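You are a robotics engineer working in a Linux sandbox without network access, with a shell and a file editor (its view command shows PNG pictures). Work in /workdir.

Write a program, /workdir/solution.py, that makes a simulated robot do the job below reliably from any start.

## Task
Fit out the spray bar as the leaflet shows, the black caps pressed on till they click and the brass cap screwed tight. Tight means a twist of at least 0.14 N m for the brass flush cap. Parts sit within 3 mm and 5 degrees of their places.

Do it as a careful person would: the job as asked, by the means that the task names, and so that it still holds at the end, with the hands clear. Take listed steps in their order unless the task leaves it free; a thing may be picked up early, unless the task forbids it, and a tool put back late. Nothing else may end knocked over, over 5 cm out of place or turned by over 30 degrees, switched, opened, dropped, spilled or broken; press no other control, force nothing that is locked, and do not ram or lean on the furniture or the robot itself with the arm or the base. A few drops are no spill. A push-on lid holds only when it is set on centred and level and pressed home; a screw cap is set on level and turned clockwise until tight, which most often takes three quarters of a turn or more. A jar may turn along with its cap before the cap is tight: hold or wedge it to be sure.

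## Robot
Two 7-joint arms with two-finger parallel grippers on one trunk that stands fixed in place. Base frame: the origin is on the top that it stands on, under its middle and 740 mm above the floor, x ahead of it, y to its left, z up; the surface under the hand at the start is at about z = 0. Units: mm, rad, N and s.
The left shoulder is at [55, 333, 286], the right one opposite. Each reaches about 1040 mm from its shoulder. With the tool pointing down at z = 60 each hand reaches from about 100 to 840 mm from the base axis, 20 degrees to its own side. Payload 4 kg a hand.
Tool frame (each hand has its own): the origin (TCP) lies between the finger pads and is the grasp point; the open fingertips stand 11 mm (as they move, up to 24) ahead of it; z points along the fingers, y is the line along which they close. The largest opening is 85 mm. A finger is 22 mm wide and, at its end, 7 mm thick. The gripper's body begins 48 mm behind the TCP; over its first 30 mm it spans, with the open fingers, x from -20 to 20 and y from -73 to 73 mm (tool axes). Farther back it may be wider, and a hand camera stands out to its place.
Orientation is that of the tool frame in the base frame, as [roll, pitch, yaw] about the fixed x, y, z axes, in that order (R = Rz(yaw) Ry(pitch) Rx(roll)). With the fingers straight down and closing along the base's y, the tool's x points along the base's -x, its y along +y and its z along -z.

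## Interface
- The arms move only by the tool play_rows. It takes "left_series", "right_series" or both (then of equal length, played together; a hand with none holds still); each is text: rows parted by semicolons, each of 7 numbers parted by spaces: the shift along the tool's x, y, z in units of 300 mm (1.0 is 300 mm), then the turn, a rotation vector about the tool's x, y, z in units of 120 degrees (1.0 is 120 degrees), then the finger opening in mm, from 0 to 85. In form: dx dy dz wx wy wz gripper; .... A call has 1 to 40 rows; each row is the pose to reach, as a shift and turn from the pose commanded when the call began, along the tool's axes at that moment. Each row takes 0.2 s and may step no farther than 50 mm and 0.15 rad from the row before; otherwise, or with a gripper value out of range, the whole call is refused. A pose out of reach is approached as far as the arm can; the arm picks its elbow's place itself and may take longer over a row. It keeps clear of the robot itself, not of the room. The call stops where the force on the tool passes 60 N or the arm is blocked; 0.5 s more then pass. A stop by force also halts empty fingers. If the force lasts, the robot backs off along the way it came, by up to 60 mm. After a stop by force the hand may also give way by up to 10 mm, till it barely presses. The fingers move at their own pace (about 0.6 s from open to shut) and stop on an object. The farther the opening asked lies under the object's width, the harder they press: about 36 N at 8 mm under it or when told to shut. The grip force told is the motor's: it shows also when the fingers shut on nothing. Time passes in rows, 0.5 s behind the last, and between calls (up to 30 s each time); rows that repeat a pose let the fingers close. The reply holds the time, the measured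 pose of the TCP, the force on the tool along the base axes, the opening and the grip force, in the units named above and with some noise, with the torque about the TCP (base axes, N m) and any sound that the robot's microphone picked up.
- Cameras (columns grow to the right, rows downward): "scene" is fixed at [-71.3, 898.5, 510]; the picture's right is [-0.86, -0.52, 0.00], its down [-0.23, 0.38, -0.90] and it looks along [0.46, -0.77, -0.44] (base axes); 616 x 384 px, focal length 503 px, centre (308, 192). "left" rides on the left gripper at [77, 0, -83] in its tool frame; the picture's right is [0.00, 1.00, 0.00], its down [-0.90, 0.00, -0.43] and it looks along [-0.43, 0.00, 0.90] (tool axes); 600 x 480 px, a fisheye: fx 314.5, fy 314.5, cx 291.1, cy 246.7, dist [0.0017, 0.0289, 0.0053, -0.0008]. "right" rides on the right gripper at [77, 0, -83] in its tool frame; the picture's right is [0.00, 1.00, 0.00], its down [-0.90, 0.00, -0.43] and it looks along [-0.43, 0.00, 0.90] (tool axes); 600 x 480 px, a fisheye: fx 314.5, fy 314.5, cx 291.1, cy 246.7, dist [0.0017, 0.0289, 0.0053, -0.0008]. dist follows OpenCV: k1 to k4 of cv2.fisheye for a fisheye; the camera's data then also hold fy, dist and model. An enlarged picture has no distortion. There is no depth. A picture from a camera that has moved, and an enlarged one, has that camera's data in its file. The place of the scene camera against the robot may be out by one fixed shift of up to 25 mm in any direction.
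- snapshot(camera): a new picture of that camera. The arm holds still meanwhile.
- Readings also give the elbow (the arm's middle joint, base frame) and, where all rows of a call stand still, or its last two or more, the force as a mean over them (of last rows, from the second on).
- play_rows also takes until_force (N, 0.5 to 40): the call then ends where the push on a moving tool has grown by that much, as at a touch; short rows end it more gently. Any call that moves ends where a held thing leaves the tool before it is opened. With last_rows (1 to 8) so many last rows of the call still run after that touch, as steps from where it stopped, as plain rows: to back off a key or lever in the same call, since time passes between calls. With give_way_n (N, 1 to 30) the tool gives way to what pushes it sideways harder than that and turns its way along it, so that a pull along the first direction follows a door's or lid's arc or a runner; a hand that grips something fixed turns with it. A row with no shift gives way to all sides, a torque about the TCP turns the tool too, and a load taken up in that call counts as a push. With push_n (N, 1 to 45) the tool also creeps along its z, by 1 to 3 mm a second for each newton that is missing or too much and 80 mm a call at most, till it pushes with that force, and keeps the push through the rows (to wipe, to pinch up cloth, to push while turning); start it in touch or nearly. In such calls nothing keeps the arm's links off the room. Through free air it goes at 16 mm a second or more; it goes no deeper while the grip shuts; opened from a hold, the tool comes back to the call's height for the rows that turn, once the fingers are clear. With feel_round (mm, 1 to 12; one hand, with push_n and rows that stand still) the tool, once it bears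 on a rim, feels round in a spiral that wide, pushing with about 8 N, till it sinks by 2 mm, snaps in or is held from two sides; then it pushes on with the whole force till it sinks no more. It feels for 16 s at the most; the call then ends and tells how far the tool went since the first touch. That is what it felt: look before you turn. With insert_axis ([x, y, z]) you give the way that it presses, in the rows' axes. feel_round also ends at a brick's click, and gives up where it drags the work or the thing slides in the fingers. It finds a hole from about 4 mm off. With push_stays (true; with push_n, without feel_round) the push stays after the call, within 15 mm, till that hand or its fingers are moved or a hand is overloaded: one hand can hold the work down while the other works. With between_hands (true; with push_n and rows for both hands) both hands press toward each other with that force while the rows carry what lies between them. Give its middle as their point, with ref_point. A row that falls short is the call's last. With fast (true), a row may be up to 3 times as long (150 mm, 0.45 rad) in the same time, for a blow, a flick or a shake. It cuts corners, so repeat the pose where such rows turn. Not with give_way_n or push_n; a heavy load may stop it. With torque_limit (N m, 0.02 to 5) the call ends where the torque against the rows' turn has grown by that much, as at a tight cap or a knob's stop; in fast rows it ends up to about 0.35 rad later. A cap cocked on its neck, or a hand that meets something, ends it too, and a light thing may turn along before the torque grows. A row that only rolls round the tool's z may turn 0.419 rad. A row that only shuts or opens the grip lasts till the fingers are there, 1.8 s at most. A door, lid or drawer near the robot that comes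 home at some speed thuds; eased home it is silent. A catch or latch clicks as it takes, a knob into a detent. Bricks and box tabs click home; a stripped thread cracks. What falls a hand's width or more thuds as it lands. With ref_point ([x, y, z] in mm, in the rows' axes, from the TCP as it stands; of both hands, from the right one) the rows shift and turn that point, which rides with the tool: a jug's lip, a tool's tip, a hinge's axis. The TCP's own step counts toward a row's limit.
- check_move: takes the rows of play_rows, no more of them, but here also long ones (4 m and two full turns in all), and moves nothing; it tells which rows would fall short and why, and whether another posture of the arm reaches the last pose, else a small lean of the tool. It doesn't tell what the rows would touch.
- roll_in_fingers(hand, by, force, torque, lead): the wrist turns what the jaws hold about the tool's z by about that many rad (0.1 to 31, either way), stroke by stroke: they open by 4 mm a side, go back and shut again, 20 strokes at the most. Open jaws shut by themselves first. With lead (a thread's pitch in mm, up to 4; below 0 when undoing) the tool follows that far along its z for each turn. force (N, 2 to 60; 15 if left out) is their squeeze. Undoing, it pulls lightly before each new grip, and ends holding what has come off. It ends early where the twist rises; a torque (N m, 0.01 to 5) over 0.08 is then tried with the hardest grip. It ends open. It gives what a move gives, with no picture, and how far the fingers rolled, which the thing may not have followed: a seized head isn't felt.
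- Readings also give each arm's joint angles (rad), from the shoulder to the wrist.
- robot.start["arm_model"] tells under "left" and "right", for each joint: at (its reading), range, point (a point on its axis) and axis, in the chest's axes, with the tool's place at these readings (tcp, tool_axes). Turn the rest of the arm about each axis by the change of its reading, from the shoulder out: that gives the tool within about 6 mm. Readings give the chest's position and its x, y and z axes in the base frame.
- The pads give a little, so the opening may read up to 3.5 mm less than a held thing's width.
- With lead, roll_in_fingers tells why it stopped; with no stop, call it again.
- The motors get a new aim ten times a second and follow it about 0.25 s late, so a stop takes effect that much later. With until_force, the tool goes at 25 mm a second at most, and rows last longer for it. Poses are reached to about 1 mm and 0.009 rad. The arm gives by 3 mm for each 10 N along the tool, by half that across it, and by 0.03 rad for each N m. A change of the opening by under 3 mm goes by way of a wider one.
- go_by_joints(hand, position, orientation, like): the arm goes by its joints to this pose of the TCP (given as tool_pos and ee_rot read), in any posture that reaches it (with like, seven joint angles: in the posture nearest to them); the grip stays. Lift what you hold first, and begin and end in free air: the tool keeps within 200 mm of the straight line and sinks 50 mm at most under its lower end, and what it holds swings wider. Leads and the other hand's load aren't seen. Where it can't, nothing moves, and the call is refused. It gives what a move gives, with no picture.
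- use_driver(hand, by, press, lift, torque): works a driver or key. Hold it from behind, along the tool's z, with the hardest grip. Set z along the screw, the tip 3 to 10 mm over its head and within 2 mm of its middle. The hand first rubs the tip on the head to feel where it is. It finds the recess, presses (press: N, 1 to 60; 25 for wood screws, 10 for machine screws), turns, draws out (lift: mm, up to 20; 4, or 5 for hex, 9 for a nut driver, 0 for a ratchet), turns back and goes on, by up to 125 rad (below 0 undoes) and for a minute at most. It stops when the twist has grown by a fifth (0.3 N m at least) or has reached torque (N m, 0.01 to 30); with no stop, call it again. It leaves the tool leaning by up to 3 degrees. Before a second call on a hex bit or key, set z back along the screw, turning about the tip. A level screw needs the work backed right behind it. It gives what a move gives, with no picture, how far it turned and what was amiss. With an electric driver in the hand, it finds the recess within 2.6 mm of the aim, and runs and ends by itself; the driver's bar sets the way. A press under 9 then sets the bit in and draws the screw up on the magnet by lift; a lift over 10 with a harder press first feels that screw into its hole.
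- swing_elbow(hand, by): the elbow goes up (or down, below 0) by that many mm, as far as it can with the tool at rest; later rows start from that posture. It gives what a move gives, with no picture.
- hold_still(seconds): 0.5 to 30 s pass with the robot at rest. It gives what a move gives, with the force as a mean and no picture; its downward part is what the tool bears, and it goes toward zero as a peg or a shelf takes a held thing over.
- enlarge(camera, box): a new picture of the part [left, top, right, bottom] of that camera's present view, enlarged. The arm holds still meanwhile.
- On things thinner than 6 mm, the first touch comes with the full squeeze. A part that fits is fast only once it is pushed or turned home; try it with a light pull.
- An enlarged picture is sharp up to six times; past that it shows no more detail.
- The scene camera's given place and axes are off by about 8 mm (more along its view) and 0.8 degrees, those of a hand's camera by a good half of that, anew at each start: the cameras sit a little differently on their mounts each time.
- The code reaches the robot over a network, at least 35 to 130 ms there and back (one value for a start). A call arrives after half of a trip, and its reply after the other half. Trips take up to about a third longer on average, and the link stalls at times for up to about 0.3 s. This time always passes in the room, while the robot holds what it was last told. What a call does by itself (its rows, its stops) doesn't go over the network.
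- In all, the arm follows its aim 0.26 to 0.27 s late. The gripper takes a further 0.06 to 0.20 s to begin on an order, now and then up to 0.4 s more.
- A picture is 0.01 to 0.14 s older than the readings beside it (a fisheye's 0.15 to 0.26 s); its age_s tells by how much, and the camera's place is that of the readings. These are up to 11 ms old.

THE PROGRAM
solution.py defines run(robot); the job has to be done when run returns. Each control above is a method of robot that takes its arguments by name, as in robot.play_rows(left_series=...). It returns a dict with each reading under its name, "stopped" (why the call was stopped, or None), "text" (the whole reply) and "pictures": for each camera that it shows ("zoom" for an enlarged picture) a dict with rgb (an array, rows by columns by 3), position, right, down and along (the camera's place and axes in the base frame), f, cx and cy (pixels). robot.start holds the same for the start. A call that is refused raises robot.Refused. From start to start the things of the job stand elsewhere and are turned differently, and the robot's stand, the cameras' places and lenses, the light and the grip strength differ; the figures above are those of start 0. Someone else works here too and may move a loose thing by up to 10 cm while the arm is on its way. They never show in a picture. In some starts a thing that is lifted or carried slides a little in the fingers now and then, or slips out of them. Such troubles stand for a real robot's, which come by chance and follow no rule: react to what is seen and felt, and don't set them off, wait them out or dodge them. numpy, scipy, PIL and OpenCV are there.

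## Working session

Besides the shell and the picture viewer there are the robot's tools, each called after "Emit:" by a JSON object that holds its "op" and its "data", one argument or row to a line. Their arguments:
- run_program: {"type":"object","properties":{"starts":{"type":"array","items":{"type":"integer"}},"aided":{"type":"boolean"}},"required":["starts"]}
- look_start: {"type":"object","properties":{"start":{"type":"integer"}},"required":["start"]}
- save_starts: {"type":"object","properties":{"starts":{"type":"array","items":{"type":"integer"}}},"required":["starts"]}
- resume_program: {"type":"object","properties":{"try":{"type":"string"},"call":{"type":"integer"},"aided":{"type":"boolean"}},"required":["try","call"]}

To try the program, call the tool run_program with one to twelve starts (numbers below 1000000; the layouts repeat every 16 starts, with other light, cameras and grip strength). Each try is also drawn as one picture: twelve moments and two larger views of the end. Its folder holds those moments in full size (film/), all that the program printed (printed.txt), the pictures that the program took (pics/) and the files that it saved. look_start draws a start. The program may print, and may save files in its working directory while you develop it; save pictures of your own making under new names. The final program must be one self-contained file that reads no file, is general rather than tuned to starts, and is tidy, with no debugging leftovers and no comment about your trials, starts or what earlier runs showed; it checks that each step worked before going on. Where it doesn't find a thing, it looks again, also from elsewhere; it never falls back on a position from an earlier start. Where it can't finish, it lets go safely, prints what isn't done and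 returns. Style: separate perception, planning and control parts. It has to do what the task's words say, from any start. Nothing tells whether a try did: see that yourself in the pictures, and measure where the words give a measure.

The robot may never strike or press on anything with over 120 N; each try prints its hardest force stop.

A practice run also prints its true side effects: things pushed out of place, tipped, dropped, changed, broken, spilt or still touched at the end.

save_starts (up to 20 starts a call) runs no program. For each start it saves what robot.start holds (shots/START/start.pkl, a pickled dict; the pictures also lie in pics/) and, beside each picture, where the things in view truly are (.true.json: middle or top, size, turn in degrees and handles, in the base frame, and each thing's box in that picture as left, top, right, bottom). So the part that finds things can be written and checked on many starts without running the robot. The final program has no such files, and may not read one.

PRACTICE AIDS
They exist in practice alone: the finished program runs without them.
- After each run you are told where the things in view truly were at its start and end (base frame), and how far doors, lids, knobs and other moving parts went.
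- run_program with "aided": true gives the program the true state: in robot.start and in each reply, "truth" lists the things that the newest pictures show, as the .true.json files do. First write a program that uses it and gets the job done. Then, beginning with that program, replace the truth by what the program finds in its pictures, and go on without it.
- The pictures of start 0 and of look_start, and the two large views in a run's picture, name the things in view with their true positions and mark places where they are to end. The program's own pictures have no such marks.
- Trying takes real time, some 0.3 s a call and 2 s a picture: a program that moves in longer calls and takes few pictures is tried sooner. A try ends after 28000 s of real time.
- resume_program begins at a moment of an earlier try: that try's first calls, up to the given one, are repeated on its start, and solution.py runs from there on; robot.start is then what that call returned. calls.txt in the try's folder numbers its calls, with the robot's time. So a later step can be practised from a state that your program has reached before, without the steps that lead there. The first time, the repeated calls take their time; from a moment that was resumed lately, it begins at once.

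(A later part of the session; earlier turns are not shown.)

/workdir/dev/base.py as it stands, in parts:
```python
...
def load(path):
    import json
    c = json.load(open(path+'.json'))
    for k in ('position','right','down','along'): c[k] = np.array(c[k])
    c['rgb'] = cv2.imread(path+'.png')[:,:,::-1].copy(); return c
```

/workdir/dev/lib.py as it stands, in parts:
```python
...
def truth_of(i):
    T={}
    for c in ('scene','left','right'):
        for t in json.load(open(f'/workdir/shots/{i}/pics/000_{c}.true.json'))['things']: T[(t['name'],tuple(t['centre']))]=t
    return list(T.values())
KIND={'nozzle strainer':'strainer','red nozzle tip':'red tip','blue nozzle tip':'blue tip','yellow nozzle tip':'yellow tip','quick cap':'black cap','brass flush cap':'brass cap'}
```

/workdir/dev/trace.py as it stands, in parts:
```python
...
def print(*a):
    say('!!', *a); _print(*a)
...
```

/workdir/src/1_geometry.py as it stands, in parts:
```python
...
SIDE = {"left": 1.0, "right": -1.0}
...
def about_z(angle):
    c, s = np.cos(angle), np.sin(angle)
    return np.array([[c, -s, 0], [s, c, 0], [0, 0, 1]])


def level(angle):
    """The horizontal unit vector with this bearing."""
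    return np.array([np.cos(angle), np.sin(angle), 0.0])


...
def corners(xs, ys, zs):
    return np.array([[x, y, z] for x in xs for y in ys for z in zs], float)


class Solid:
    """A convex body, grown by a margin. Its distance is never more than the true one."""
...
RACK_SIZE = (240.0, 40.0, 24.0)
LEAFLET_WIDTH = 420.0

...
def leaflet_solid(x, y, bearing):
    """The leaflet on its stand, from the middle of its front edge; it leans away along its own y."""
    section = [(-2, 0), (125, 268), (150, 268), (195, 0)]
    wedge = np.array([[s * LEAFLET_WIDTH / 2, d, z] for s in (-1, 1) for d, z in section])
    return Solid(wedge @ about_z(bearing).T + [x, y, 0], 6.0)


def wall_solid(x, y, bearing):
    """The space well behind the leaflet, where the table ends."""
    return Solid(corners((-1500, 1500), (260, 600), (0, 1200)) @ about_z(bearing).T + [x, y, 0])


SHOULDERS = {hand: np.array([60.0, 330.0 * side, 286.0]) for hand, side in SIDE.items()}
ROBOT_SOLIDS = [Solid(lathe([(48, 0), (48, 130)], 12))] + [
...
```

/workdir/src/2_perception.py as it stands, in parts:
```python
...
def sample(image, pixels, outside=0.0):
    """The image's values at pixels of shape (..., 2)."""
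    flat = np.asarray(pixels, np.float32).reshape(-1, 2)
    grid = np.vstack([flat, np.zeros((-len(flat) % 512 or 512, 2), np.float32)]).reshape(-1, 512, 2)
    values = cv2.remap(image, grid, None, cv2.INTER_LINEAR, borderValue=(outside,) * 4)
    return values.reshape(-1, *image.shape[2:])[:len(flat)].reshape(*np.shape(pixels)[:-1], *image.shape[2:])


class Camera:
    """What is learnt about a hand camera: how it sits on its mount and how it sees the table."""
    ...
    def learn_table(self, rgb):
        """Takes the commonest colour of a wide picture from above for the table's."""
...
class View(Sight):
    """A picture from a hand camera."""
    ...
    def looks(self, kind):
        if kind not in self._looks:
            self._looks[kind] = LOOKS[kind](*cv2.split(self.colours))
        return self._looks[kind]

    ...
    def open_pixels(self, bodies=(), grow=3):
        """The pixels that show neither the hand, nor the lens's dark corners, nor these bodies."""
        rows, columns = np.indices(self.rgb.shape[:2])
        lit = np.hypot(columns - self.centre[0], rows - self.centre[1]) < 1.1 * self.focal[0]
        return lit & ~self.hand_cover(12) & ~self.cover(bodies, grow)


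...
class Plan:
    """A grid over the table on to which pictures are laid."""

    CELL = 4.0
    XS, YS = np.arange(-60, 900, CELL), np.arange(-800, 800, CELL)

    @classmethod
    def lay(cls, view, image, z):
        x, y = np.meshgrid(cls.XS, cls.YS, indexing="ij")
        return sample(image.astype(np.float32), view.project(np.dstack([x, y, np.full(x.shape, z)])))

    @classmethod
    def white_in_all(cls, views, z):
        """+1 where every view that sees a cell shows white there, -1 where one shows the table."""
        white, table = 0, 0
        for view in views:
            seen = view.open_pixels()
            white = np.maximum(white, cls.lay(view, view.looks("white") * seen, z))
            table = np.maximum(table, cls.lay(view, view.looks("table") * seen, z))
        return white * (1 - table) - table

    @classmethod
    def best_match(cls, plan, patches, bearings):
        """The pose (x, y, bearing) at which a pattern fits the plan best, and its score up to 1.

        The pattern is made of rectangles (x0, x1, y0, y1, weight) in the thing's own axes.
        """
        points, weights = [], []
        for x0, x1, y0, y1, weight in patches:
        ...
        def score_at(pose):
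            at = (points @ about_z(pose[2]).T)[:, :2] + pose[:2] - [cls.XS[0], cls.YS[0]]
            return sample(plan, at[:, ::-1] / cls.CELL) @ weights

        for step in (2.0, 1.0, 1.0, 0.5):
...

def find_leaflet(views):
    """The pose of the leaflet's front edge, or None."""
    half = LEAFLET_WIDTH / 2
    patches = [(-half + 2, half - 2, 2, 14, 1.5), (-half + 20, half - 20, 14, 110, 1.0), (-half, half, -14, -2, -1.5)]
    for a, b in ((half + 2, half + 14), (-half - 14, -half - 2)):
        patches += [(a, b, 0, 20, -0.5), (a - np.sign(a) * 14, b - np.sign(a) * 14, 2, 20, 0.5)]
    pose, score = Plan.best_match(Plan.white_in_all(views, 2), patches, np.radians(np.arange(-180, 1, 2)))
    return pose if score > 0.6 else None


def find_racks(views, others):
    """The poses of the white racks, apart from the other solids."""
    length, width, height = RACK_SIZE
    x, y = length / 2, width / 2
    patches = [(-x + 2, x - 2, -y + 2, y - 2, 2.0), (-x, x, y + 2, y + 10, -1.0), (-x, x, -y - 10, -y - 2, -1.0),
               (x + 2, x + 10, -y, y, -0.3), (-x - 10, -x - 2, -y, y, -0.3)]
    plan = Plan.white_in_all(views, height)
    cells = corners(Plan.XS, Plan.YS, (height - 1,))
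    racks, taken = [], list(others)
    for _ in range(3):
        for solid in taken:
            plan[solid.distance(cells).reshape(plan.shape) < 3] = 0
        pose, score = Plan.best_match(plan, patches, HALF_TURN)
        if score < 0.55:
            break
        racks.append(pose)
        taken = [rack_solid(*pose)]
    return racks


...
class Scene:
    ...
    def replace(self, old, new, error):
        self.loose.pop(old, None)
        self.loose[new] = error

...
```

```bash
cd /workdir && sed -n 300,600p src/4_control.py; cat dev/lib.py dev/trace.py dev/x_survey.py dev/t3.py dev/build.sh
```

```text
        scene.replace(part, fit.part, 1.0)
        return fit.part, view

    # ---- One step of the leaflet ----

    def open_ports(self, step):
        return {port: kind for port, kind in step.items() if all(p.kind != kind for p in self.scene.fitted[port])}

    def do_step(self, step):
        attempts = 2 * len(step) + self.SPARE_ATTEMPTS
        while self.open_ports(step):
            attempts -= 1
            if attempts < 0:
                raise GiveUp("too many attempts failed")
            try:
                self.fit_next(self.open_ports(step))
            except Trouble as trouble:
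                self.recover(trouble)

    def choose(self, kinds):
        """The part to take next, or None: one on the active hand's side that has given no trouble."""
        def cost(part):
            switch = hand_for(part.middle, self.active.hand) != self.active.hand
            troubles = sum(apart(part, other) < 20 for other in self.setbacks)
            off_bar = np.linalg.norm(part.middle - self.scene.bar.origin)
            return 2 * troubles + switch + 4 * (part.kind not in kinds) + off_bar / 1000

        def worth_a_look(part):
            doubtful = self.scene.loose[part] > 1.0 and any(kind in kinds for kind in lookalikes(part.kind))
            return part.kind in kinds or doubtful

        return min(filter(worth_a_look, self.scene.loose), key=cost, default=None)

    def fit_next(self, open_ports):
        part = self.choose(set(open_ports.values()))
        if part is None:
            self.survey()
            return
        self.setbacks.append(part)
        part, view = self.examine(part, self.arms[hand_for(part.middle, self.active.hand)])
        ports = [port for port, kind in open_ports.items() if part is not None and kind == part.kind]
        if not ports:
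            return
        task = self.pick(part, view, ports)
        if task.placing.port is None:
            self.put_down(task.arm)
        else:
            self.place(task.arm, ports)
        self.setbacks.pop()

    def plan(self, part, ports):
        """An arm, a grasp and a placing for the part, and the way to it. If it can't go on to a
        port from where it lies, the task is to put it down in a better way first."""
        scene, solids = self.scene, self.scene.solids(but_part=part)
        for direct in (True, False):
            refusals, poses_now = 0, {hand: arm.pose for hand, arm in self.arms.items()}
            for _, grasp in zip(range(80), grasps(part, poses_now, self.active.hand, solids, direct)):
                arm = self.arms[grasp.hand]
                if direct:
                    options = placings(arm.hand, grasp.held, grasp.width, grasp.pose, scene, arm.bar, ports, part)
                else:
                    options = layings(arm.hand, grasp.held, grasp.width, grasp.pose, scene, part)
                placing = next(options, None)
                if placing is None:
                    continue
                self.use(arm).grip = grasp.opening
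                lifted = grasp.pose.raised(80)
                onward = arc(arm.hand, lifted, placing.pose.raised(70)) + [placing.pose]
                way = self.find_way(arm, grasp.pose.raised(OVER_GRASP), [grasp.pose] * 3 + [lifted] + onward)
                if way is not None:
                    return Task(arm, grasp, placing), way
                refusals += 1
                if refusals > 12:
                    break
        raise Trouble(f"no way to take a {part.kind}")

    def pick(self, part, view, ports):
        """Takes up the part, after a last look from just over it."""
        scene = self.scene
        for _ in range(3):
            task, way = self.plan(part, ports)
            arm, grasp = task.arm, task.grasp
            arm.move(way)
            close = arm.look_at(part.middle, 32)
            fit = locate([view, close], [part.kind], part.middle, scene.floors(part.middle))
            if fit.quality < PLAIN_FIT - 0.15:
                raise Trouble(f"the {part.kind} is not under the hand")
            scene.replace(part, fit.part, 1.0)
            as_planned = np.linalg.norm(fit.part.middle - part.middle) < 4 and fit.part.axis @ part.axis > np.cos(0.2)
            part = fit.part
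            if as_planned:
                break
        else:
            raise Trouble(f"the {part.kind} could not be located")

        pose = grasp_on(grasp, part)
        above = pose.raised(OVER_GRASP - 6)
        arm.move(line(arm.pose, above) + line(above, pose, 5), until_force=5)
        arm.set_grip(0.0)
        arm.held, arm.held_width = centred(arm.pose.to_tool(part)), grasp.width
        if not arm.has_hold():
            arm.let_go(grasp.opening)
            raise Trouble(f"the fingers missed the {part.kind}")
        del scene.loose[part]
        arm.rise(max(50 - part.lowest(), 20))
        return task

    def check_held(self, arm):
        """Looks at the held part. Tells whether it has swung in the fingers."""
        expected = arm.pose.to_room(arm.held)
        view = arm.look_at(expected.middle, 28)
        part = follow_held_part(view, expected)
        if part is None:
            raise Trouble(f"the {expected.kind} does not sit in the fingers as it should")
        arm.held = centred(arm.pose.to_tool(part))
        return part.axis @ expected.axis < np.cos(0.12)

    def put_down(self, arm):
        """Puts the held part down on a free place of the table."""
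        for _, laying in zip(range(6), layings(arm.hand, arm.held, arm.held_width, arm.pose, self.scene)):
            way = self.find_way(arm, laying.pose.raised(OVER_GRASP + 15), [laying.pose])
            if way is not None:
                arm.move(way)
                arm.play(line(arm.pose, laying.pose.raised(-0.5), 4), until_force=3)
                part = arm.pose.to_room(arm.held)
                arm.let_go(arm.held_width + 12)
                self.scene.loose[part] = 5.0
                arm.rise(60)
                return
        raise Trouble(f"no place to put the {arm.held.kind} down")

    def place(self, arm, ports):
        """Carries the held part to one of the ports, seats it, lets go and checks it."""
        placing = self.carry(arm, ports)
        part = arm.bar.seated(arm.held.kind, placing.port)
        self.seat(arm, placing)
        arm.let_go(arm.held_width + 9)
        arm.rise(50)
        self.check_seated(arm, part, placing.port)

    def carry(self, arm, ports):
        """Brings the held part upright over a port, with its place in the fingers known."""
        for _ in range(4):
            options = placings(arm.hand, arm.held, arm.held_width, arm.pose, self.scene, arm.bar, ports)
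            for _, placing in zip(range(8), options):
                way = self.find_way(arm, over_entry(placing.pose, arm.held), [placing.pose])
                if way is not None:
                    break
            else:
                raise Trouble(f"no way to bring the {arm.held.kind} on to a port")
            arm.move(way)
            if not self.check_held(arm):
                return placing
        raise Trouble(f"the {arm.held.kind} keeps swinging in the fingers")

    def seat(self, arm, placing):
        """Lowers the held part on to its seat, giving way where it rubs, and presses it home."""
        shape, yaw = arm.held.shape, placing.pose.yaw
        seat, nudge = SEATS[shape], np.zeros(3)

        def aim(z):
            return Pose.putting(arm.held.foot, arm.bar.port(placing.port, z) + nudge, yaw, swing(arm.held))

        def foot_height():
            return arm.pose.to_room(arm.held).foot[2]

        heard = ""
        for attempt in range(6):
            top = aim(min(foot_height(), seat.entry + 3))
            reply = arm.play(line(arm.pose, top, 8) + line(top, aim(seat.rest - 2.5), 3), until_force=9)
            heard += reply.get("heard") or ""
            if foot_height() < seat.rest + 1.8:
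                break
            sideways = arm.read("force") * [1, 1, 0]
            if np.linalg.norm(sideways) > 2 and attempt % 3 < 2:
                nudge += sideways / SIDEWAYS_STIFFNESS + 0.3 * unit(sideways)
            elif shape in (STRAINER, TIP) and foot_height() < seat.entry - 2.5:
                return
            else:
                heard += self.feel_for_seat(arm)
                nudge = (arm.pose.to_room(arm.held).foot - arm.bar.port(placing.port)) * [1, 1, 0]
                if foot_height() > seat.entry - 2.5 or attempt == 2:
                    arm.move(line(arm.pose, over_entry(aim(seat.rest), arm.held), 15))
                    self.check_held(arm)
                    nudge = np.zeros(3)
        else:
            arm.rise(seat.entry + OVER_ENTRY - foot_height())
            raise Trouble(f"the {arm.held.kind} would not go on to port {placing.port + 1}")
        for depth in (7, 11) if shape is QUICK_CAP else ():
            if not heard:
                heard = arm.play(line(arm.pose, arm.pose.raised(-depth), 2), until_force=30).get("heard") or ""

    @staticmethod
    def feel_for_seat(arm):
        down = (-UP @ arm.pose.rotation).round(4).tolist()
        reply = arm.play([arm.pose] * 2, push_n=9, feel_round=3, insert_axis=down)
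        return reply.get("heard") or ""

    def check_seated(self, arm, part, port):
        """Looks at a part that has been let go of on a port, and books it as fitted or as loose."""
        fit = fit_on_port(arm.look_at(part.middle, 32), part)
        seat = SEATS[part.shape]
        highest = seat.rest + 1.8 if part.shape is not QUICK_CAP else seat.home + 1.8
        if fit.quality > PLAIN_FIT - 0.1 and fit.part.foot[2] < highest and fit.part.axis[2] > np.cos(0.07):
            self.scene.fitted[port].append(part)
            return
        self.scene.loose[fit.part] = 1.0
        raise Trouble(f"the {part.kind} does not sit on port {port + 1}")

    # ---- The brass cap and the last look ----

    def tighten(self):
        """Screws the brass cap down, stroke by stroke, until the twist is well over the least asked."""
        for arm in (self.active, self.other(self.active)):
            starts = list(screwing_poses(arm.hand, self.scene, arm.bar))
            if starts:
                self.use(arm).grip = 2 * FLUSH_CAP.radius + 8
            for start in starts:
                end = Pose(start.position, start.yaw - STROKE)
                way = self.find_way(arm, start.raised(40), [start] + line(start, end))
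                if way is not None:
                    arm.move(way)
                    return self.screw(arm, start)
        raise Trouble("no way to turn the brass cap")

    def screw(self, arm, start):
        seat, opening = SEATS[FLUSH_CAP], arm.grip
        arm.move(line(arm.pose, start.raised(seat.rest - seat.home - 1), 5), until_force=5)
        for stroke in range(24):
            arm.set_grip(2 * FLUSH_CAP.radius - 5)
            if abs(arm.width - 2 * FLUSH_CAP.radius) > 3:
                raise Trouble("the brass cap is not between the fingers")
            reply = arm.play(rolled(arm.pose.raised(-0.7), STROKE, 0.25), torque_limit=0.08)
            if reply["stopped"]:
                arm.set_grip(0.0)
                arm.play(rolled(arm.pose, 0.4, 0.02), torque_limit=0.2)
                self.twist = float(arm.read("wrist_torque")[2])
                if self.twist >= 1.25 * TIGHT_TWIST:
                    break
            arm.set_grip(opening)
            height = max(seat.rest - seat.home - 1 - 0.4 * stroke, 0)
            arm.move(line(arm.pose, start.raised(height)))
        arm.set_grip(opening)
        arm.rise(50)
        if self.twist < 1.25 * TIGHT_TWIST:
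            raise Trouble("the brass cap did not come tight")

    def inspect(self):
        """Looks at the top part on each port."""
        arm = self.active
        for port in (4.5, 2.5, 0.5):
            point = arm.bar.port(port, 75)
            if not self.travel_to_any(arm, viewpoints(arm.hand, point, arm.pose, self.scene.solids(), 80, 10)):
                continue
            view = arm.look_at(point, 55)
            for k in (int(port), int(port) + 1):
                part = arm.bar.seated(self.scene.fitted[k][-1].kind, k)
                fit = fit_on_port(view, part)
                if fit.quality < PLAIN_FIT - 0.15 or fit.part.foot[2] > part.foot[2] + 2.5:
                    print(f"The {part.kind} on port {k + 1} does not look home.")

    def withdraw(self):
        """Leaves both hands empty and clear of the work."""
        arm = self.active
        if arm is not None:
            try:
                if arm.has_hold():
                    self.put_down(arm)
                self.park(arm)
            except Trouble as trouble:
                print(f"While withdrawing: {trouble}")


def run(robot):
    job = Job(robot)
    try:
        job.run()
    except GiveUp as reason:
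        print(f"Stopping: {reason}.")
    job.withdraw()
    missing = job.unfinished()
    if missing:
        print("Not done: " + ", ".join(missing) + ".")
    else:
        print(f"The spray bar is fitted out; the brass cap took a twist of {job.twist:.2f} N m.")
import glob,pickle,json,time,sys
for f in sorted(glob.glob('/workdir/src/*.py')): exec(compile(open(f).read(),f,'exec'))
from mont import mont
np.set_printoptions(precision=2,suppress=True,linewidth=170)
def draw(view,part,label='',crop=True,gain=1.3):
    c=view.project(part.middle); h=28*view.scale(part.middle); s=400/(2*h)
    M=np.array([[s,0,200-s*c[0]],[0,s,200-s*c[1]]])
    im=cv2.convertScaleAbs(cv2.warpAffine(view.rgb[:,:,::-1].copy(),M,(400,400),flags=cv2.INTER_CUBIC),alpha=gain)
    e=part_edges(view,part,70)
    for p,o in zip(e.pixels,e.on_outline): cv2.circle(im,tuple(np.round((p@M[:,:2].T+M[:,2])*8).astype(int)),10,(255,0,255) if o else (255,255,0),-1,16,3)
    for i,l in enumerate(label.split('\n')): cv2.putText(im,l,(3,15+16*i),0,.5,(0,255,255),1)
    return im
def truth_of(i):
    T={}
    for c in ('scene','left','right'):
        for t in json.load(open(f'/workdir/shots/{i}/pics/000_{c}.true.json'))['things']: T[(t['name'],tuple(t['centre']))]=t
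    return list(T.values())
KIND={'nozzle strainer':'strainer','red nozzle tip':'red tip','blue nozzle tip':'blue tip','yellow nozzle tip':'yellow tip','quick cap':'black cap','brass flush cap':'brass cap'}


# ---- dev trace ----
import pickle, time, traceback
np.set_printoptions(precision=2, suppress=True, linewidth=200)
REC, LOG = [], []
def say(*a): LOG.append(' '.join(str(x) for x in a))
_print = print
def print(*a):
    say('!!', *a); _print(*a)
class Recorder:
    def __init__(s, robot):
        s.robot, s.start, s.Refused, s.n, s.t, s.pics = robot, robot.start, robot.Refused, 0, 0, 0
    def __getattr__(s, name):
        def call(**kw):
            s.n += 1
            try: r = getattr(s.robot, name)(**kw)
            except s.Refused as e:
                REC.append((name, kw, str(e))); say(s.n, name, 'REFUSED', e); raise
            q = dict(r)
            if r.get('pictures'):
                q['pictures'] = {k: dict(v, rgb=cv2.imencode('.png', v['rgb'])[1]) for k, v in r['pictures'].items()}
            REC.append((name, kw, q)); s.t = r.get('t', s.t)
            h = 'left' if 'left_series' in kw or kw.get('hand') == 'left' else 'right'
            if name == 'check_move':
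                if 'fall short' in r['text']: say(s.n, '    check', r['text'][:200])
            elif name in ('snapshot', 'enlarge'): say(s.n, '   ', name, kw)
            else:
                rows = kw.get(h+'_series', '').split(';')
                p = Pose.of(r[h+'_tool_pos'], Rotation.from_euler('xyz', r[h+'_ee_rot']).as_matrix())
                extra = {k: v for k, v in r.items() if not k.startswith(('left_', 'right_', 'chest', 'text', 'truth', 'pictures')) and v is not None and k != 't'}
                say(s.n, '  t=%.1f' % s.t, name[:4], h[0], len(rows), {k: v for k, v in kw.items() if not k.endswith('series') and k not in ('like','orientation','position','hand')} or '', p.position.round(1), np.degrees(p.angles).round(1),
                    'F', r[h+'_force'], 'T', r[h+'_wrist_torque'], 'w', r[h+'_grip_width'], r[h+'_grip_force'], 'q', np.round(r[h+'_joint angles'], 1), extra or '')
            return r
        return call
Part.__repr__ = lambda p: '%s%s%s' % (p.kind, p.foot.round(1), p.axis.round(2))
Pose.__repr__ = lambda p: '%s%s' % (p.position.round(1), np.degrees(p.angles).round(0))
Bar.__repr__ = lambda b: 'Bar%s %.4f' % (b.origin[:2].round(2), b.bearing)
def traced(name, show=lambda a, r: r):
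    f = globals()[name]
    def g(*a, **k):
        t = time.process_time(); r = f(*a, **k); say('     ', name, show(a, r), '%.1fs' % (time.process_time()-t)); return r
    globals()[name] = g
for n in ('locate', 'fit_on_port', 'find_bar', 'find_leaflet', 'find_racks', 'orient_bar'): traced(n)
traced('calibrate', lambda a, r: (r[0]*[1, 1, 1, 1e3, 1e3, 1e3], r[1], round(r[2], 2)))
traced('fit_held_part', lambda a, r: 'q %.2f shift %s tilt %s' % (r.quality, (r.part.foot-a[1].foot) @ a[0].tool_rotation, (r.part.axis-a[1].axis) @ a[0].tool_rotation))
def traced_method(cls, name, before=None, after=None):
    f = getattr(cls, name)
    def g(self, *a, **k):
        if before: say('>', name, before(self, a))
        t = time.process_time(); r = f(self, *a, **k)
        if after: say('<', name, after(self, r), '%.1fs' % (time.process_time()-t))
        return r
    g.__name__ = name; setattr(cls, name, g)
traced_method(Job, 'survey', lambda s, a: '', lambda s, r: sorted((p.kind, *map(int, p.foot[:2].round())) for p in s.scene.loose))
traced_method(Job, 'examine', lambda s, a: (a[0], a[1].hand))
traced_method(Job, 'plan', None, lambda s, r: (r[0].arm.hand, r[0].grasp, r[0].placing))
traced_method(Job, 'seat', lambda s, a: (a[0].held, a[1], a[0].bar.port(a[1].port), a[0].offset))
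traced_method(Job, 'tighten', lambda s, a: '')
traced_method(Job, 'put_down', lambda s, a: '')
_run = run
def run(robot):
    t = time.time(); rec = Recorder(robot)
    try: _run(rec)
    except Exception: print(traceback.format_exc())
    finally:
        _print('sim %.0f s, real %.0f s, cpu %.0f s, calls %d' % (rec.t, time.time()-t, time.process_time(), rec.n))
        open('log.txt', 'w').write('\n'.join(LOG)+'\n')
        pickle.dump((dict(robot.start), REC), open('rec.pkl', 'wb'))

def _only(self):
    self.get_ready(); self.survey()
    for arm in sorted(self.arms.values(), key=lambda arm: arm is not self.active): self.calibrate(arm)
    say('offs', [a.offset for a in self.arms.values()])
Job.run = _only
Job.withdraw = lambda s: None
Job.unfinished = lambda s: ['(survey only)']
from lib import *
ims=[]
for i in list(range(16))+[16,19,28,31]:
    s=pickle.load(open(f'../shots/{i}/start.pkl','rb')); V=[]
    for h in SIDE:
        c=Camera(s['pictures'][h]); c.learn_table(s['pictures'][h]['rgb']); V.append(View(s['pictures'][h],c,85))
    t=time.time(); L=find_leaflet(V); b=find_bar(V)
    print(i,None if L is None else (L[:2],round(np.degrees(L[2]),1)),b and (b.origin[:2],round(np.degrees(b.bearing),1)),round(time.time()-t,1))
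    p=Plan.white_in_all(V,2); im=cv2.cvtColor(((p+1)*127).astype(np.uint8),cv2.COLOR_GRAY2BGR)
    if L is not None:
        P=leaflet_solid(*L).vertices; cv2.polylines(im,[cv2.convexHull(((P[:,1::-1]-[Plan.YS[0],Plan.XS[0]])/4).astype(np.int32))],True,(0,0,255))
    im=im[::-1,::-1].copy(); cv2.putText(im,str(i),(3,15),0,.6,(0,255,255)); ims.append(im)
cv2.imwrite('../view/a.png',np.vstack([np.hstack(ims[k:k+4]) for k in range(0,20,4)]))
#!/bin/bash
# build.sh            -> clean solution.py
# build.sh dev [extra.py] -> with trace (and an extra patch file)
cd /workdir
cat src/*.py > solution.py
if [ "$1" = dev ]; then cat dev/trace.py >> solution.py; [ -n "$2" ] && cat "$2" >> solution.py; fi
python3 -c "import ast;ast.parse(open('/workdir/solution.py').read())"
```

```bash
cd /workdir && cat dev/mont.py && python3 -c "
import cv2,numpy as np
ims=[]
for i in (12,10,14):
    row=[cv2.resize(cv2.imread(f'shots/{i}/pics/000_{c}.png'),(520,400)) for c in ('scene','left','right')]
    ims.append(np.hstack(row))
cv2.imwrite('view/b.png',np.vstack(ims))
"
```

```text
import sys, numpy as np, cv2
def mont(files, out, cols=3, size=600, rot=False):
    ims=[]
    for f in files:
        im=cv2.imread(f) if isinstance(f,str) else f
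        if rot: im=im[::-1,::-1].copy()
        s=size/max(im.shape[:2]); im=cv2.resize(im,None,fx=s,fy=s,interpolation=cv2.INTER_CUBIC if s>1 else cv2.INTER_AREA)
        if isinstance(f,str): cv2.putText(im,f.split('/')[-1][:-4],(4,16),0,0.5,(0,255,255),1)
        ims.append(im)
    H=max(i.shape[0] for i in ims); W=max(i.shape[1] for i in ims)
    rows=(len(ims)+cols-1)//cols
    o=np.zeros((rows*H,cols*W,3),np.uint8)
    for k,i in enumerate(ims): o[k//cols*H:k//cols*H+i.shape[0],k%cols*W:k%cols*W+i.shape[1]]=i
    cv2.imwrite(out,o)
if __name__=='__main__':
    a=sys.argv[1:]; mont(a[4:],a[0],int(a[1]),int(a[2]),a[3]=='r')
```

View /workdir/view/b.png

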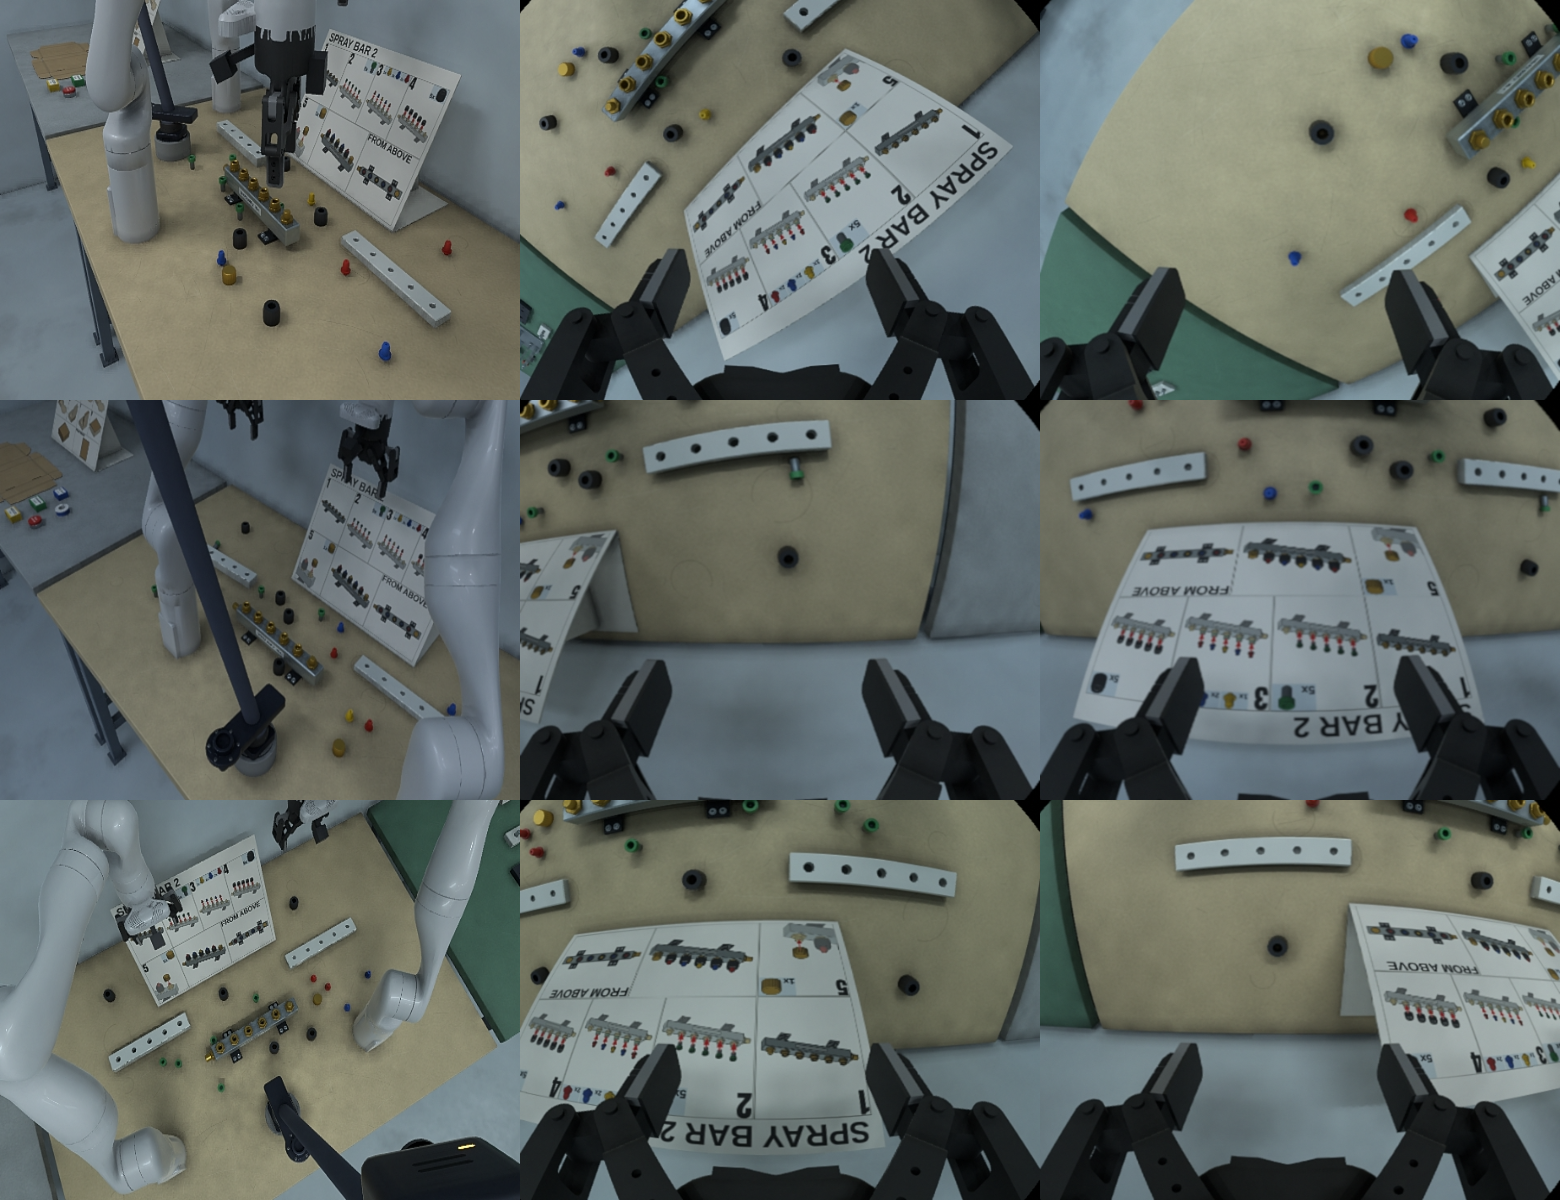

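```bash
cd /workdir && python3 - <<'EOF'
import re
p='src/1_geometry.py'; s=open(p).read()
old=s[s.index('def wall_solid'):s.index('SHOULDERS = ')]
s=s.replace(old,'''def wall_solid(x, y, bearing):
    """The wall behind the table, from a point of the table's far edge."""
    return Solid(corners((-1500, 1500), (5, 400), (0, 1200)) @ about_z(bearing).T + [x, y, 0])


''')
open(p,'w').write(s)

p='src/2_perception.py'; s=open(p).read()
s=s.replace("XS, YS = np.arange(-60, 900, CELL), np.arange(-800, 800, CELL)","XS, YS = np.arange(-160, 900, CELL), np.arange(-800, 800, CELL)")
old=s[s.index('    @classmethod\n    def white_in_all'):s.index('    @classmethod\n    def best_match')]
s=s.replace(old,'''    @classmethod
    def standing_out(cls, views, z, look=None):
        """-1 where any view shows the table in a cell; else up to +1 where one shows the look, or anything."""
        thing, table = 0, 0
        for view in views:
            seen = view.open_pixels()
            thing = np.maximum(thing, cls.lay(view, seen * (view.looks(look) if look else 1), z))
            table = np.maximum(table, cls.lay(view, seen * view.looks("table"), z))
        return thing * (1 - table) - table

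    @classmethod
    def read(cls, plan, points):
        return sample(plan, (points[..., 1::-1] - [cls.YS[0], cls.XS[0]]) / cls.CELL)

''')
s=s.replace('''            at = (points @ about_z(pose[2]).T)[:, :2] + pose[:2] - [cls.XS[0], cls.YS[0]]
            return sample(plan, at[:, ::-1] / cls.CELL) @ weights
''','''            return cls.read(plan, points @ about_z(pose[2]).T + pose * [1, 1, 0]) @ weights
''')
old=s[s.index('def find_leaflet'):s.index('def find_racks')]
s=s.replace(old,'''def find_leaflet(views):
    """The pose of the leaflet's front edge, or None."""
    half = LEAFLET_WIDTH / 2
    patches = [(-half + 2, half - 2, 2, 14, 1.5), (-half + 20, half - 20, 14, 110, 1.0), (-half, half, -14, -2, -1.5)]
    for a, b in ((half + 2, half + 14), (-half - 14, -half - 2)):
        patches += [(a, b, 0, 20, -0.6), (a - np.sign(a) * 14, b - np.sign(a) * 14, 2, 20, 0.6),
                    (a + np.sign(a) * 40, b + np.sign(a) * 70, 5, 40, -0.4)]
    pose, score = Plan.best_match(Plan.standing_out(views, 2), patches, np.radians(np.arange(-180, 1, 2)))
    return pose if score > 0.7 else None


def find_far_edge(views, leaflet):
    """The pose of the table's edge behind the leaflet; that of the leaflet's back if it is not seen."""
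    plan = Plan.standing_out(views, 0)
    strip = corners(np.arange(-900, 901, 6), (3, 7, 12), (0,))

    def contrast(pose):
        beyond, before = (Plan.read(plan, strip * [1, side, 0] @ about_z(pose[2]).T + pose * [1, 1, 0]) for side in (1, -1))
        return np.mean(np.clip(beyond, 0, 1) * np.clip(-before, 0, 1))

    def behind(depth, skew):
        return leaflet + depth * level(leaflet[2] + np.pi / 2) + [0, 0, skew]

    best = max((behind(depth, skew) for depth in range(180, 330, 3) for skew in np.arange(-0.2, 0.2, 0.008)), key=contrast)
    return best if contrast(best) > 0.08 else behind(LEAFLET_DEPTH, 0)


''')
s=s.replace('plan = Plan.white_in_all(views, height)','plan = Plan.standing_out(views, height, "white")')
open(p,'w').write(s)
p='src/1_geometry.py'; s=open(p).read()
s=s.replace("LEAFLET_WIDTH = 420.0","LEAFLET_WIDTH, LEAFLET_DEPTH = 420.0, 195.0").replace("(150, 268), (195, 0)]","(150, 268), (LEAFLET_DEPTH, 0)]")
open(p,'w').write(s)
EOF
cat > dev/t3.py <<'EOF'
from lib import *
ims=[]
for i in range(36):
    s=pickle.load(open(f'../shots/{i}/start.pkl','rb')); V=[]
    for h in SIDE:
        c=Camera(s['pictures'][h]); c.learn_table(s['pictures'][h]['rgb']); V.append(View(s['pictures'][h],c,85))
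    bm=Plan.best_match; sc=[]
    def b2(*a):
        r=bm(*a); sc.append(r[1]); return r
    Plan.best_match=b2
    t=time.time(); L=find_leaflet(V); Plan.best_match=bm
    E=None if L is None else find_far_edge(V,L)
    T=truth_of(i)
    n=None if E is None else level(E[2]+np.pi/2)
    print(i,round(sc[0],2),None if L is None else (L[:2],round(np.degrees(L[2]),1),'edge',round(n[:2]@E[:2]),round(np.degrees(E[2]),1),'behind',round(n[:2]@(E-L)[:2]),'nearest part',round(min(n[:2]@(E[:2]-t['centre'][:2]) for t in T if t['name'] in KIND))),round(time.time()-t,1))
    p=Plan.standing_out(V,2); im=cv2.cvtColor(((p+1)*127).astype(np.uint8),cv2.COLOR_GRAY2BGR)
    if L is not None:
        for P,c in ((leaflet_solid(*L).vertices,(0,0,255)),(wall_solid(*E).vertices,(255,0,0))):
            cv2.polylines(im,[cv2.convexHull(((P[:,1::-1]-[Plan.YS[0],Plan.XS[0]])/4).astype(np.int32))],True,c)
    im=im[::-1,::-1].copy(); cv2.putText(im,str(i),(3,15),0,.6,(0,255,255)); ims.append(im)
ims=ims[:16]+[ims[k] for k in (26,28,30,31)]
cv2.imwrite('../view/a.png',np.vstack([np.hstack(ims[k:k+4]) for k in range(0,20,4)]))
EOF
cd dev && python3 t3.py
```

```text
Traceback (most recent call last):
  File "/workdir/dev/t3.py", line 11, in <module>
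    t=time.time(); L=find_leaflet(V); Plan.best_match=bm
                     ~~~~~~~~~~~~^^^
  File "/workdir/src/2_perception.py", line 263, in find_leaflet
    pose, score = Plan.best_match(Plan.standing_out(views, 2), patches, np.radians(np.arange(-180, 1, 2)))
                  ~~~~~~~~~~~~~~~^^^^^^^^^^^^^^^^^^^^^^^^^^^^^^^^^^^^^^^^^^^^^^^^^^^^^^^^^^^^^^^^^^^^^^^^^
  File "/workdir/dev/t3.py", line 9, in b2
    r=bm(*a); sc.append(r[1]); return r
  File "/workdir/src/2_perception.py", line 215, in best_match
    grid = corners(np.linspace(x0, x1, int((x1 - x0) / 3) + 2), np.linspace(y0, y1, int((y1 - y0) / 3) + 2), (0,))
                   ~~~~~~~~~~~^^^^^^^^^^^^^^^^^^^^^^^^^^^^^^^^
ValueError: Number of samples, -4, must be non-negative.
```

```bash
cd /workdir && python3 - <<'EOF'
p='src/2_perception.py'; s=open(p).read()
s=s.replace('''            grid = corners(np.linspace(x0, x1, int((x1 - x0) / 3) + 2), np.linspace(y0, y1, int((y1 - y0) / 3) + 2), (0,))
''','''            grid = corners(*(np.linspace(a, b, int(abs(b - a) / 3) + 2) for a, b in ((x0, x1), (y0, y1))), (0,))
''')
old=s[s.index('    for a, b in ((half + 2'):s.index('    pose, score = Plan.best_match(Plan.standing_out(views, 2)')]
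s=s.replace(old,'''    for side in (-1, 1):
        patches += [(side * (half + x0), side * (half + x1), y0, y1, weight) for x0, x1, y0, y1, weight in
                    ((-14, -2, 2, 20, 0.6), (2, 14, 0, 20, -0.6), (40, 80, 5, 40, -0.4))]
''')
open(p,'w').write(s)
EOF
cd dev && python3 t3.py
```

```text
0 0.79 (array([530., 100.]), np.float64(-90.0), 'edge', 732, np.float64(-90.9), 'behind', 204, 'nearest part', 208) 1.0
1 0.78 (array([487., 157.]), np.float64(-91.3), 'edge', 699, np.float64(-90.4), 'behind', 213, 'nearest part', 128) 1.0
2 0.72 (array([516.,  15.]), np.float64(-92.5), 'edge', 744, np.float64(-90.2), 'behind', 228, 'nearest part', 117) 1.0
3 0.74 (array([539.5, 179. ]), np.float64(-90.0), 'edge', 705, np.float64(-94.1), 'behind', 180, 'nearest part', 180) 1.0
4 0.8 (array([481.5,  36. ]), np.float64(-89.8), 'edge', 698, np.float64(-89.8), 'behind', 216, 'nearest part', 175) 1.0
5 0.74 (array([518. ,  27.5]), np.float64(-95.8), 'edge', 745, np.float64(-89.8), 'behind', 227, 'nearest part', 190) 1.0
6 0.81 (array([517.5, 128.5]), np.float64(-89.8), 'edge', 746, np.float64(-89.8), 'behind', 228, 'nearest part', 244) 1.0
7 0.79 (array([475.5, 124.5]), np.float64(-87.3), 'edge', 697, np.float64(-90.1), 'behind', 222, 'nearest part', 127) 1.0
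8 0.78 (array([495. , 104.5]), np.float64(-88.5), 'edge', 748, np.float64(-89.4), 'behind', 252, 'nearest part', 147) 0.9
9 0.71 (array([530. ,  26.5]), np.float64(-90.0), 'edge', 743, np.float64(-89.5), 'behind', 213, 'nearest part', 199) 1.0
10 0.75 (array([430.,  47.]), np.float64(-90.0), 'edge', 649, np.float64(-89.5), 'behind', 219, 'nearest part', 161) 1.0
11 0.75 (array([442., 148.]), np.float64(-90.0), 'edge', 687, np.float64(-90.5), 'behind', 246, 'nearest part', 185) 1.0
12 0.65 None 0.6
13 0.76 (array([ 528.5, -112. ]), np.float64(-91.8), 'edge', 743, np.float64(-90.9), 'behind', 213, 'nearest part', 186) 1.0
14 0.79 (array([414. ,  17.5]), np.float64(-90.0), 'edge', 639, np.float64(-90.0), 'behind', 225, 'nearest part', 131) 0.9
15 0.75 (array([511.5, 155. ]), np.float64(-92.9), 'edge', 735, np.float64(-90.6), 'behind', 225, 'nearest part', 167) 0.9
16 0.78 (array([535. ,  95.5]), np.float64(-89.1), 'edge', 746, np.float64(-89.5), 'behind', 210, 'nearest part', 210) 1.0
17 0.79 (array([488.5, 164. ]), np.float64(-90.5), 'edge', 691, np.float64(-90.5), 'behind', 204, 'nearest part', 121) 1.0
18 0.78 (array([515.,  25.]), np.float64(-92.5), 'edge', 722, np.float64(-87.0), 'behind', 206, 'nearest part', 78) 1.0
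19 0.74 (array([531.5, 185. ]), np.float64(-90.2), 'edge', 742, np.float64(-90.7), 'behind', 213, 'nearest part', 190) 0.9
20 0.76 (array([485. ,  26.5]), np.float64(-89.5), 'edge', 695, np.float64(-90.0), 'behind', 210, 'nearest part', 171) 1.0
21 0.69 None 0.6
22 0.75 (array([514. , 122.5]), np.float64(-90.0), 'edge', 739, np.float64(-90.0), 'behind', 225, 'nearest part', 239) 1.0
23 0.8 (array([477. , 125.5]), np.float64(-88.0), 'edge', 695, np.float64(-90.3), 'behind', 219, 'nearest part', 124) 1.0
24 0.76 (array([500.,  96.]), np.float64(-88.5), 'edge', 735, np.float64(-89.4), 'behind', 234, 'nearest part', 134) 1.0
25 0.76 (array([532.5,  30.5]), np.float64(-90.5), 'edge', 742, np.float64(-90.0), 'behind', 210, 'nearest part', 196) 1.0
26 0.74 (array([431.,  57.]), np.float64(-92.0), 'edge', 640, np.float64(-91.1), 'behind', 210, 'nearest part', 166) 0.9
27 0.82 (array([448.5, 161. ]), np.float64(-91.3), 'edge', 693, np.float64(-90.4), 'behind', 246, 'nearest part', 192) 0.9
28 0.7 (array([456., -62.]), np.float64(-42.5), 'edge', 490, np.float64(-44.8), 'behind', 213, 'nearest part', 160) 0.9
29 0.71 (array([ 522. , -107.5]), np.float64(-92.2), 'edge', 740, np.float64(-89.5), 'behind', 219, 'nearest part', 178) 1.0
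30 0.72 (array([422. ,  18.5]), np.float64(-90.0), 'edge', 647, np.float64(-90.9), 'behind', 225, 'nearest part', 144) 1.0
31 0.77 (array([510. , 149.5]), np.float64(-92.9), 'edge', 736, np.float64(-90.6), 'behind', 228, 'nearest part', 169) 0.9
32 0.76 (array([530.5,  94. ]), np.float64(-89.5), 'edge', 744, np.float64(-89.5), 'behind', 213, 'nearest part', 208) 1.0
33 0.83 (array([480. , 160.5]), np.float64(-91.5), 'edge', 689, np.float64(-90.2), 'behind', 210, 'nearest part', 117) 1.0
34 0.77 (array([514. ,  20.5]), np.float64(-92.7), 'edge', 733, np.float64(-89.0), 'behind', 219, 'nearest part', 99) 0.9
35 0.75 (array([530., 182.]), np.float64(-90.0), 'edge', 745, np.float64(-90.5), 'behind', 216, 'nearest part', 190) 0.9
```

```bash
cd /workdir && sed -i 's/return pose if score > 0.7 else None/return pose if score > 0.58 else None/' src/2_perception.py && sed -i 's/ims=ims\[:16\]+.*/ims=[ims[k] for k in (0,2,3,5,8,9,10,12,13,14,18,19,21,28,29,34,1,4,6,7)]/' dev/t3.py && cd dev && python3 t3.py | grep -E '^(12|21|3|18) '
```

```text
3 0.74 (array([539.5, 179. ]), np.float64(-90.0), 'edge', 705, np.float64(-94.1), 'behind', 180, 'nearest part', 180) 0.9
12 0.65 (array([464.5, -52.5]), np.float64(-40.9), 'edge', 495, np.float64(-45.0), 'behind', 203, 'nearest part', 162) 0.9
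18 0.78 (array([515.,  25.]), np.float64(-92.5), 'edge', 722, np.float64(-87.0), 'behind', 206, 'nearest part', 78) 0.9
21 0.69 (array([522.,  28.]), np.float64(-95.8), 'edge', 767, np.float64(-88.4), 'behind', 244, 'nearest part', 218) 0.9
```

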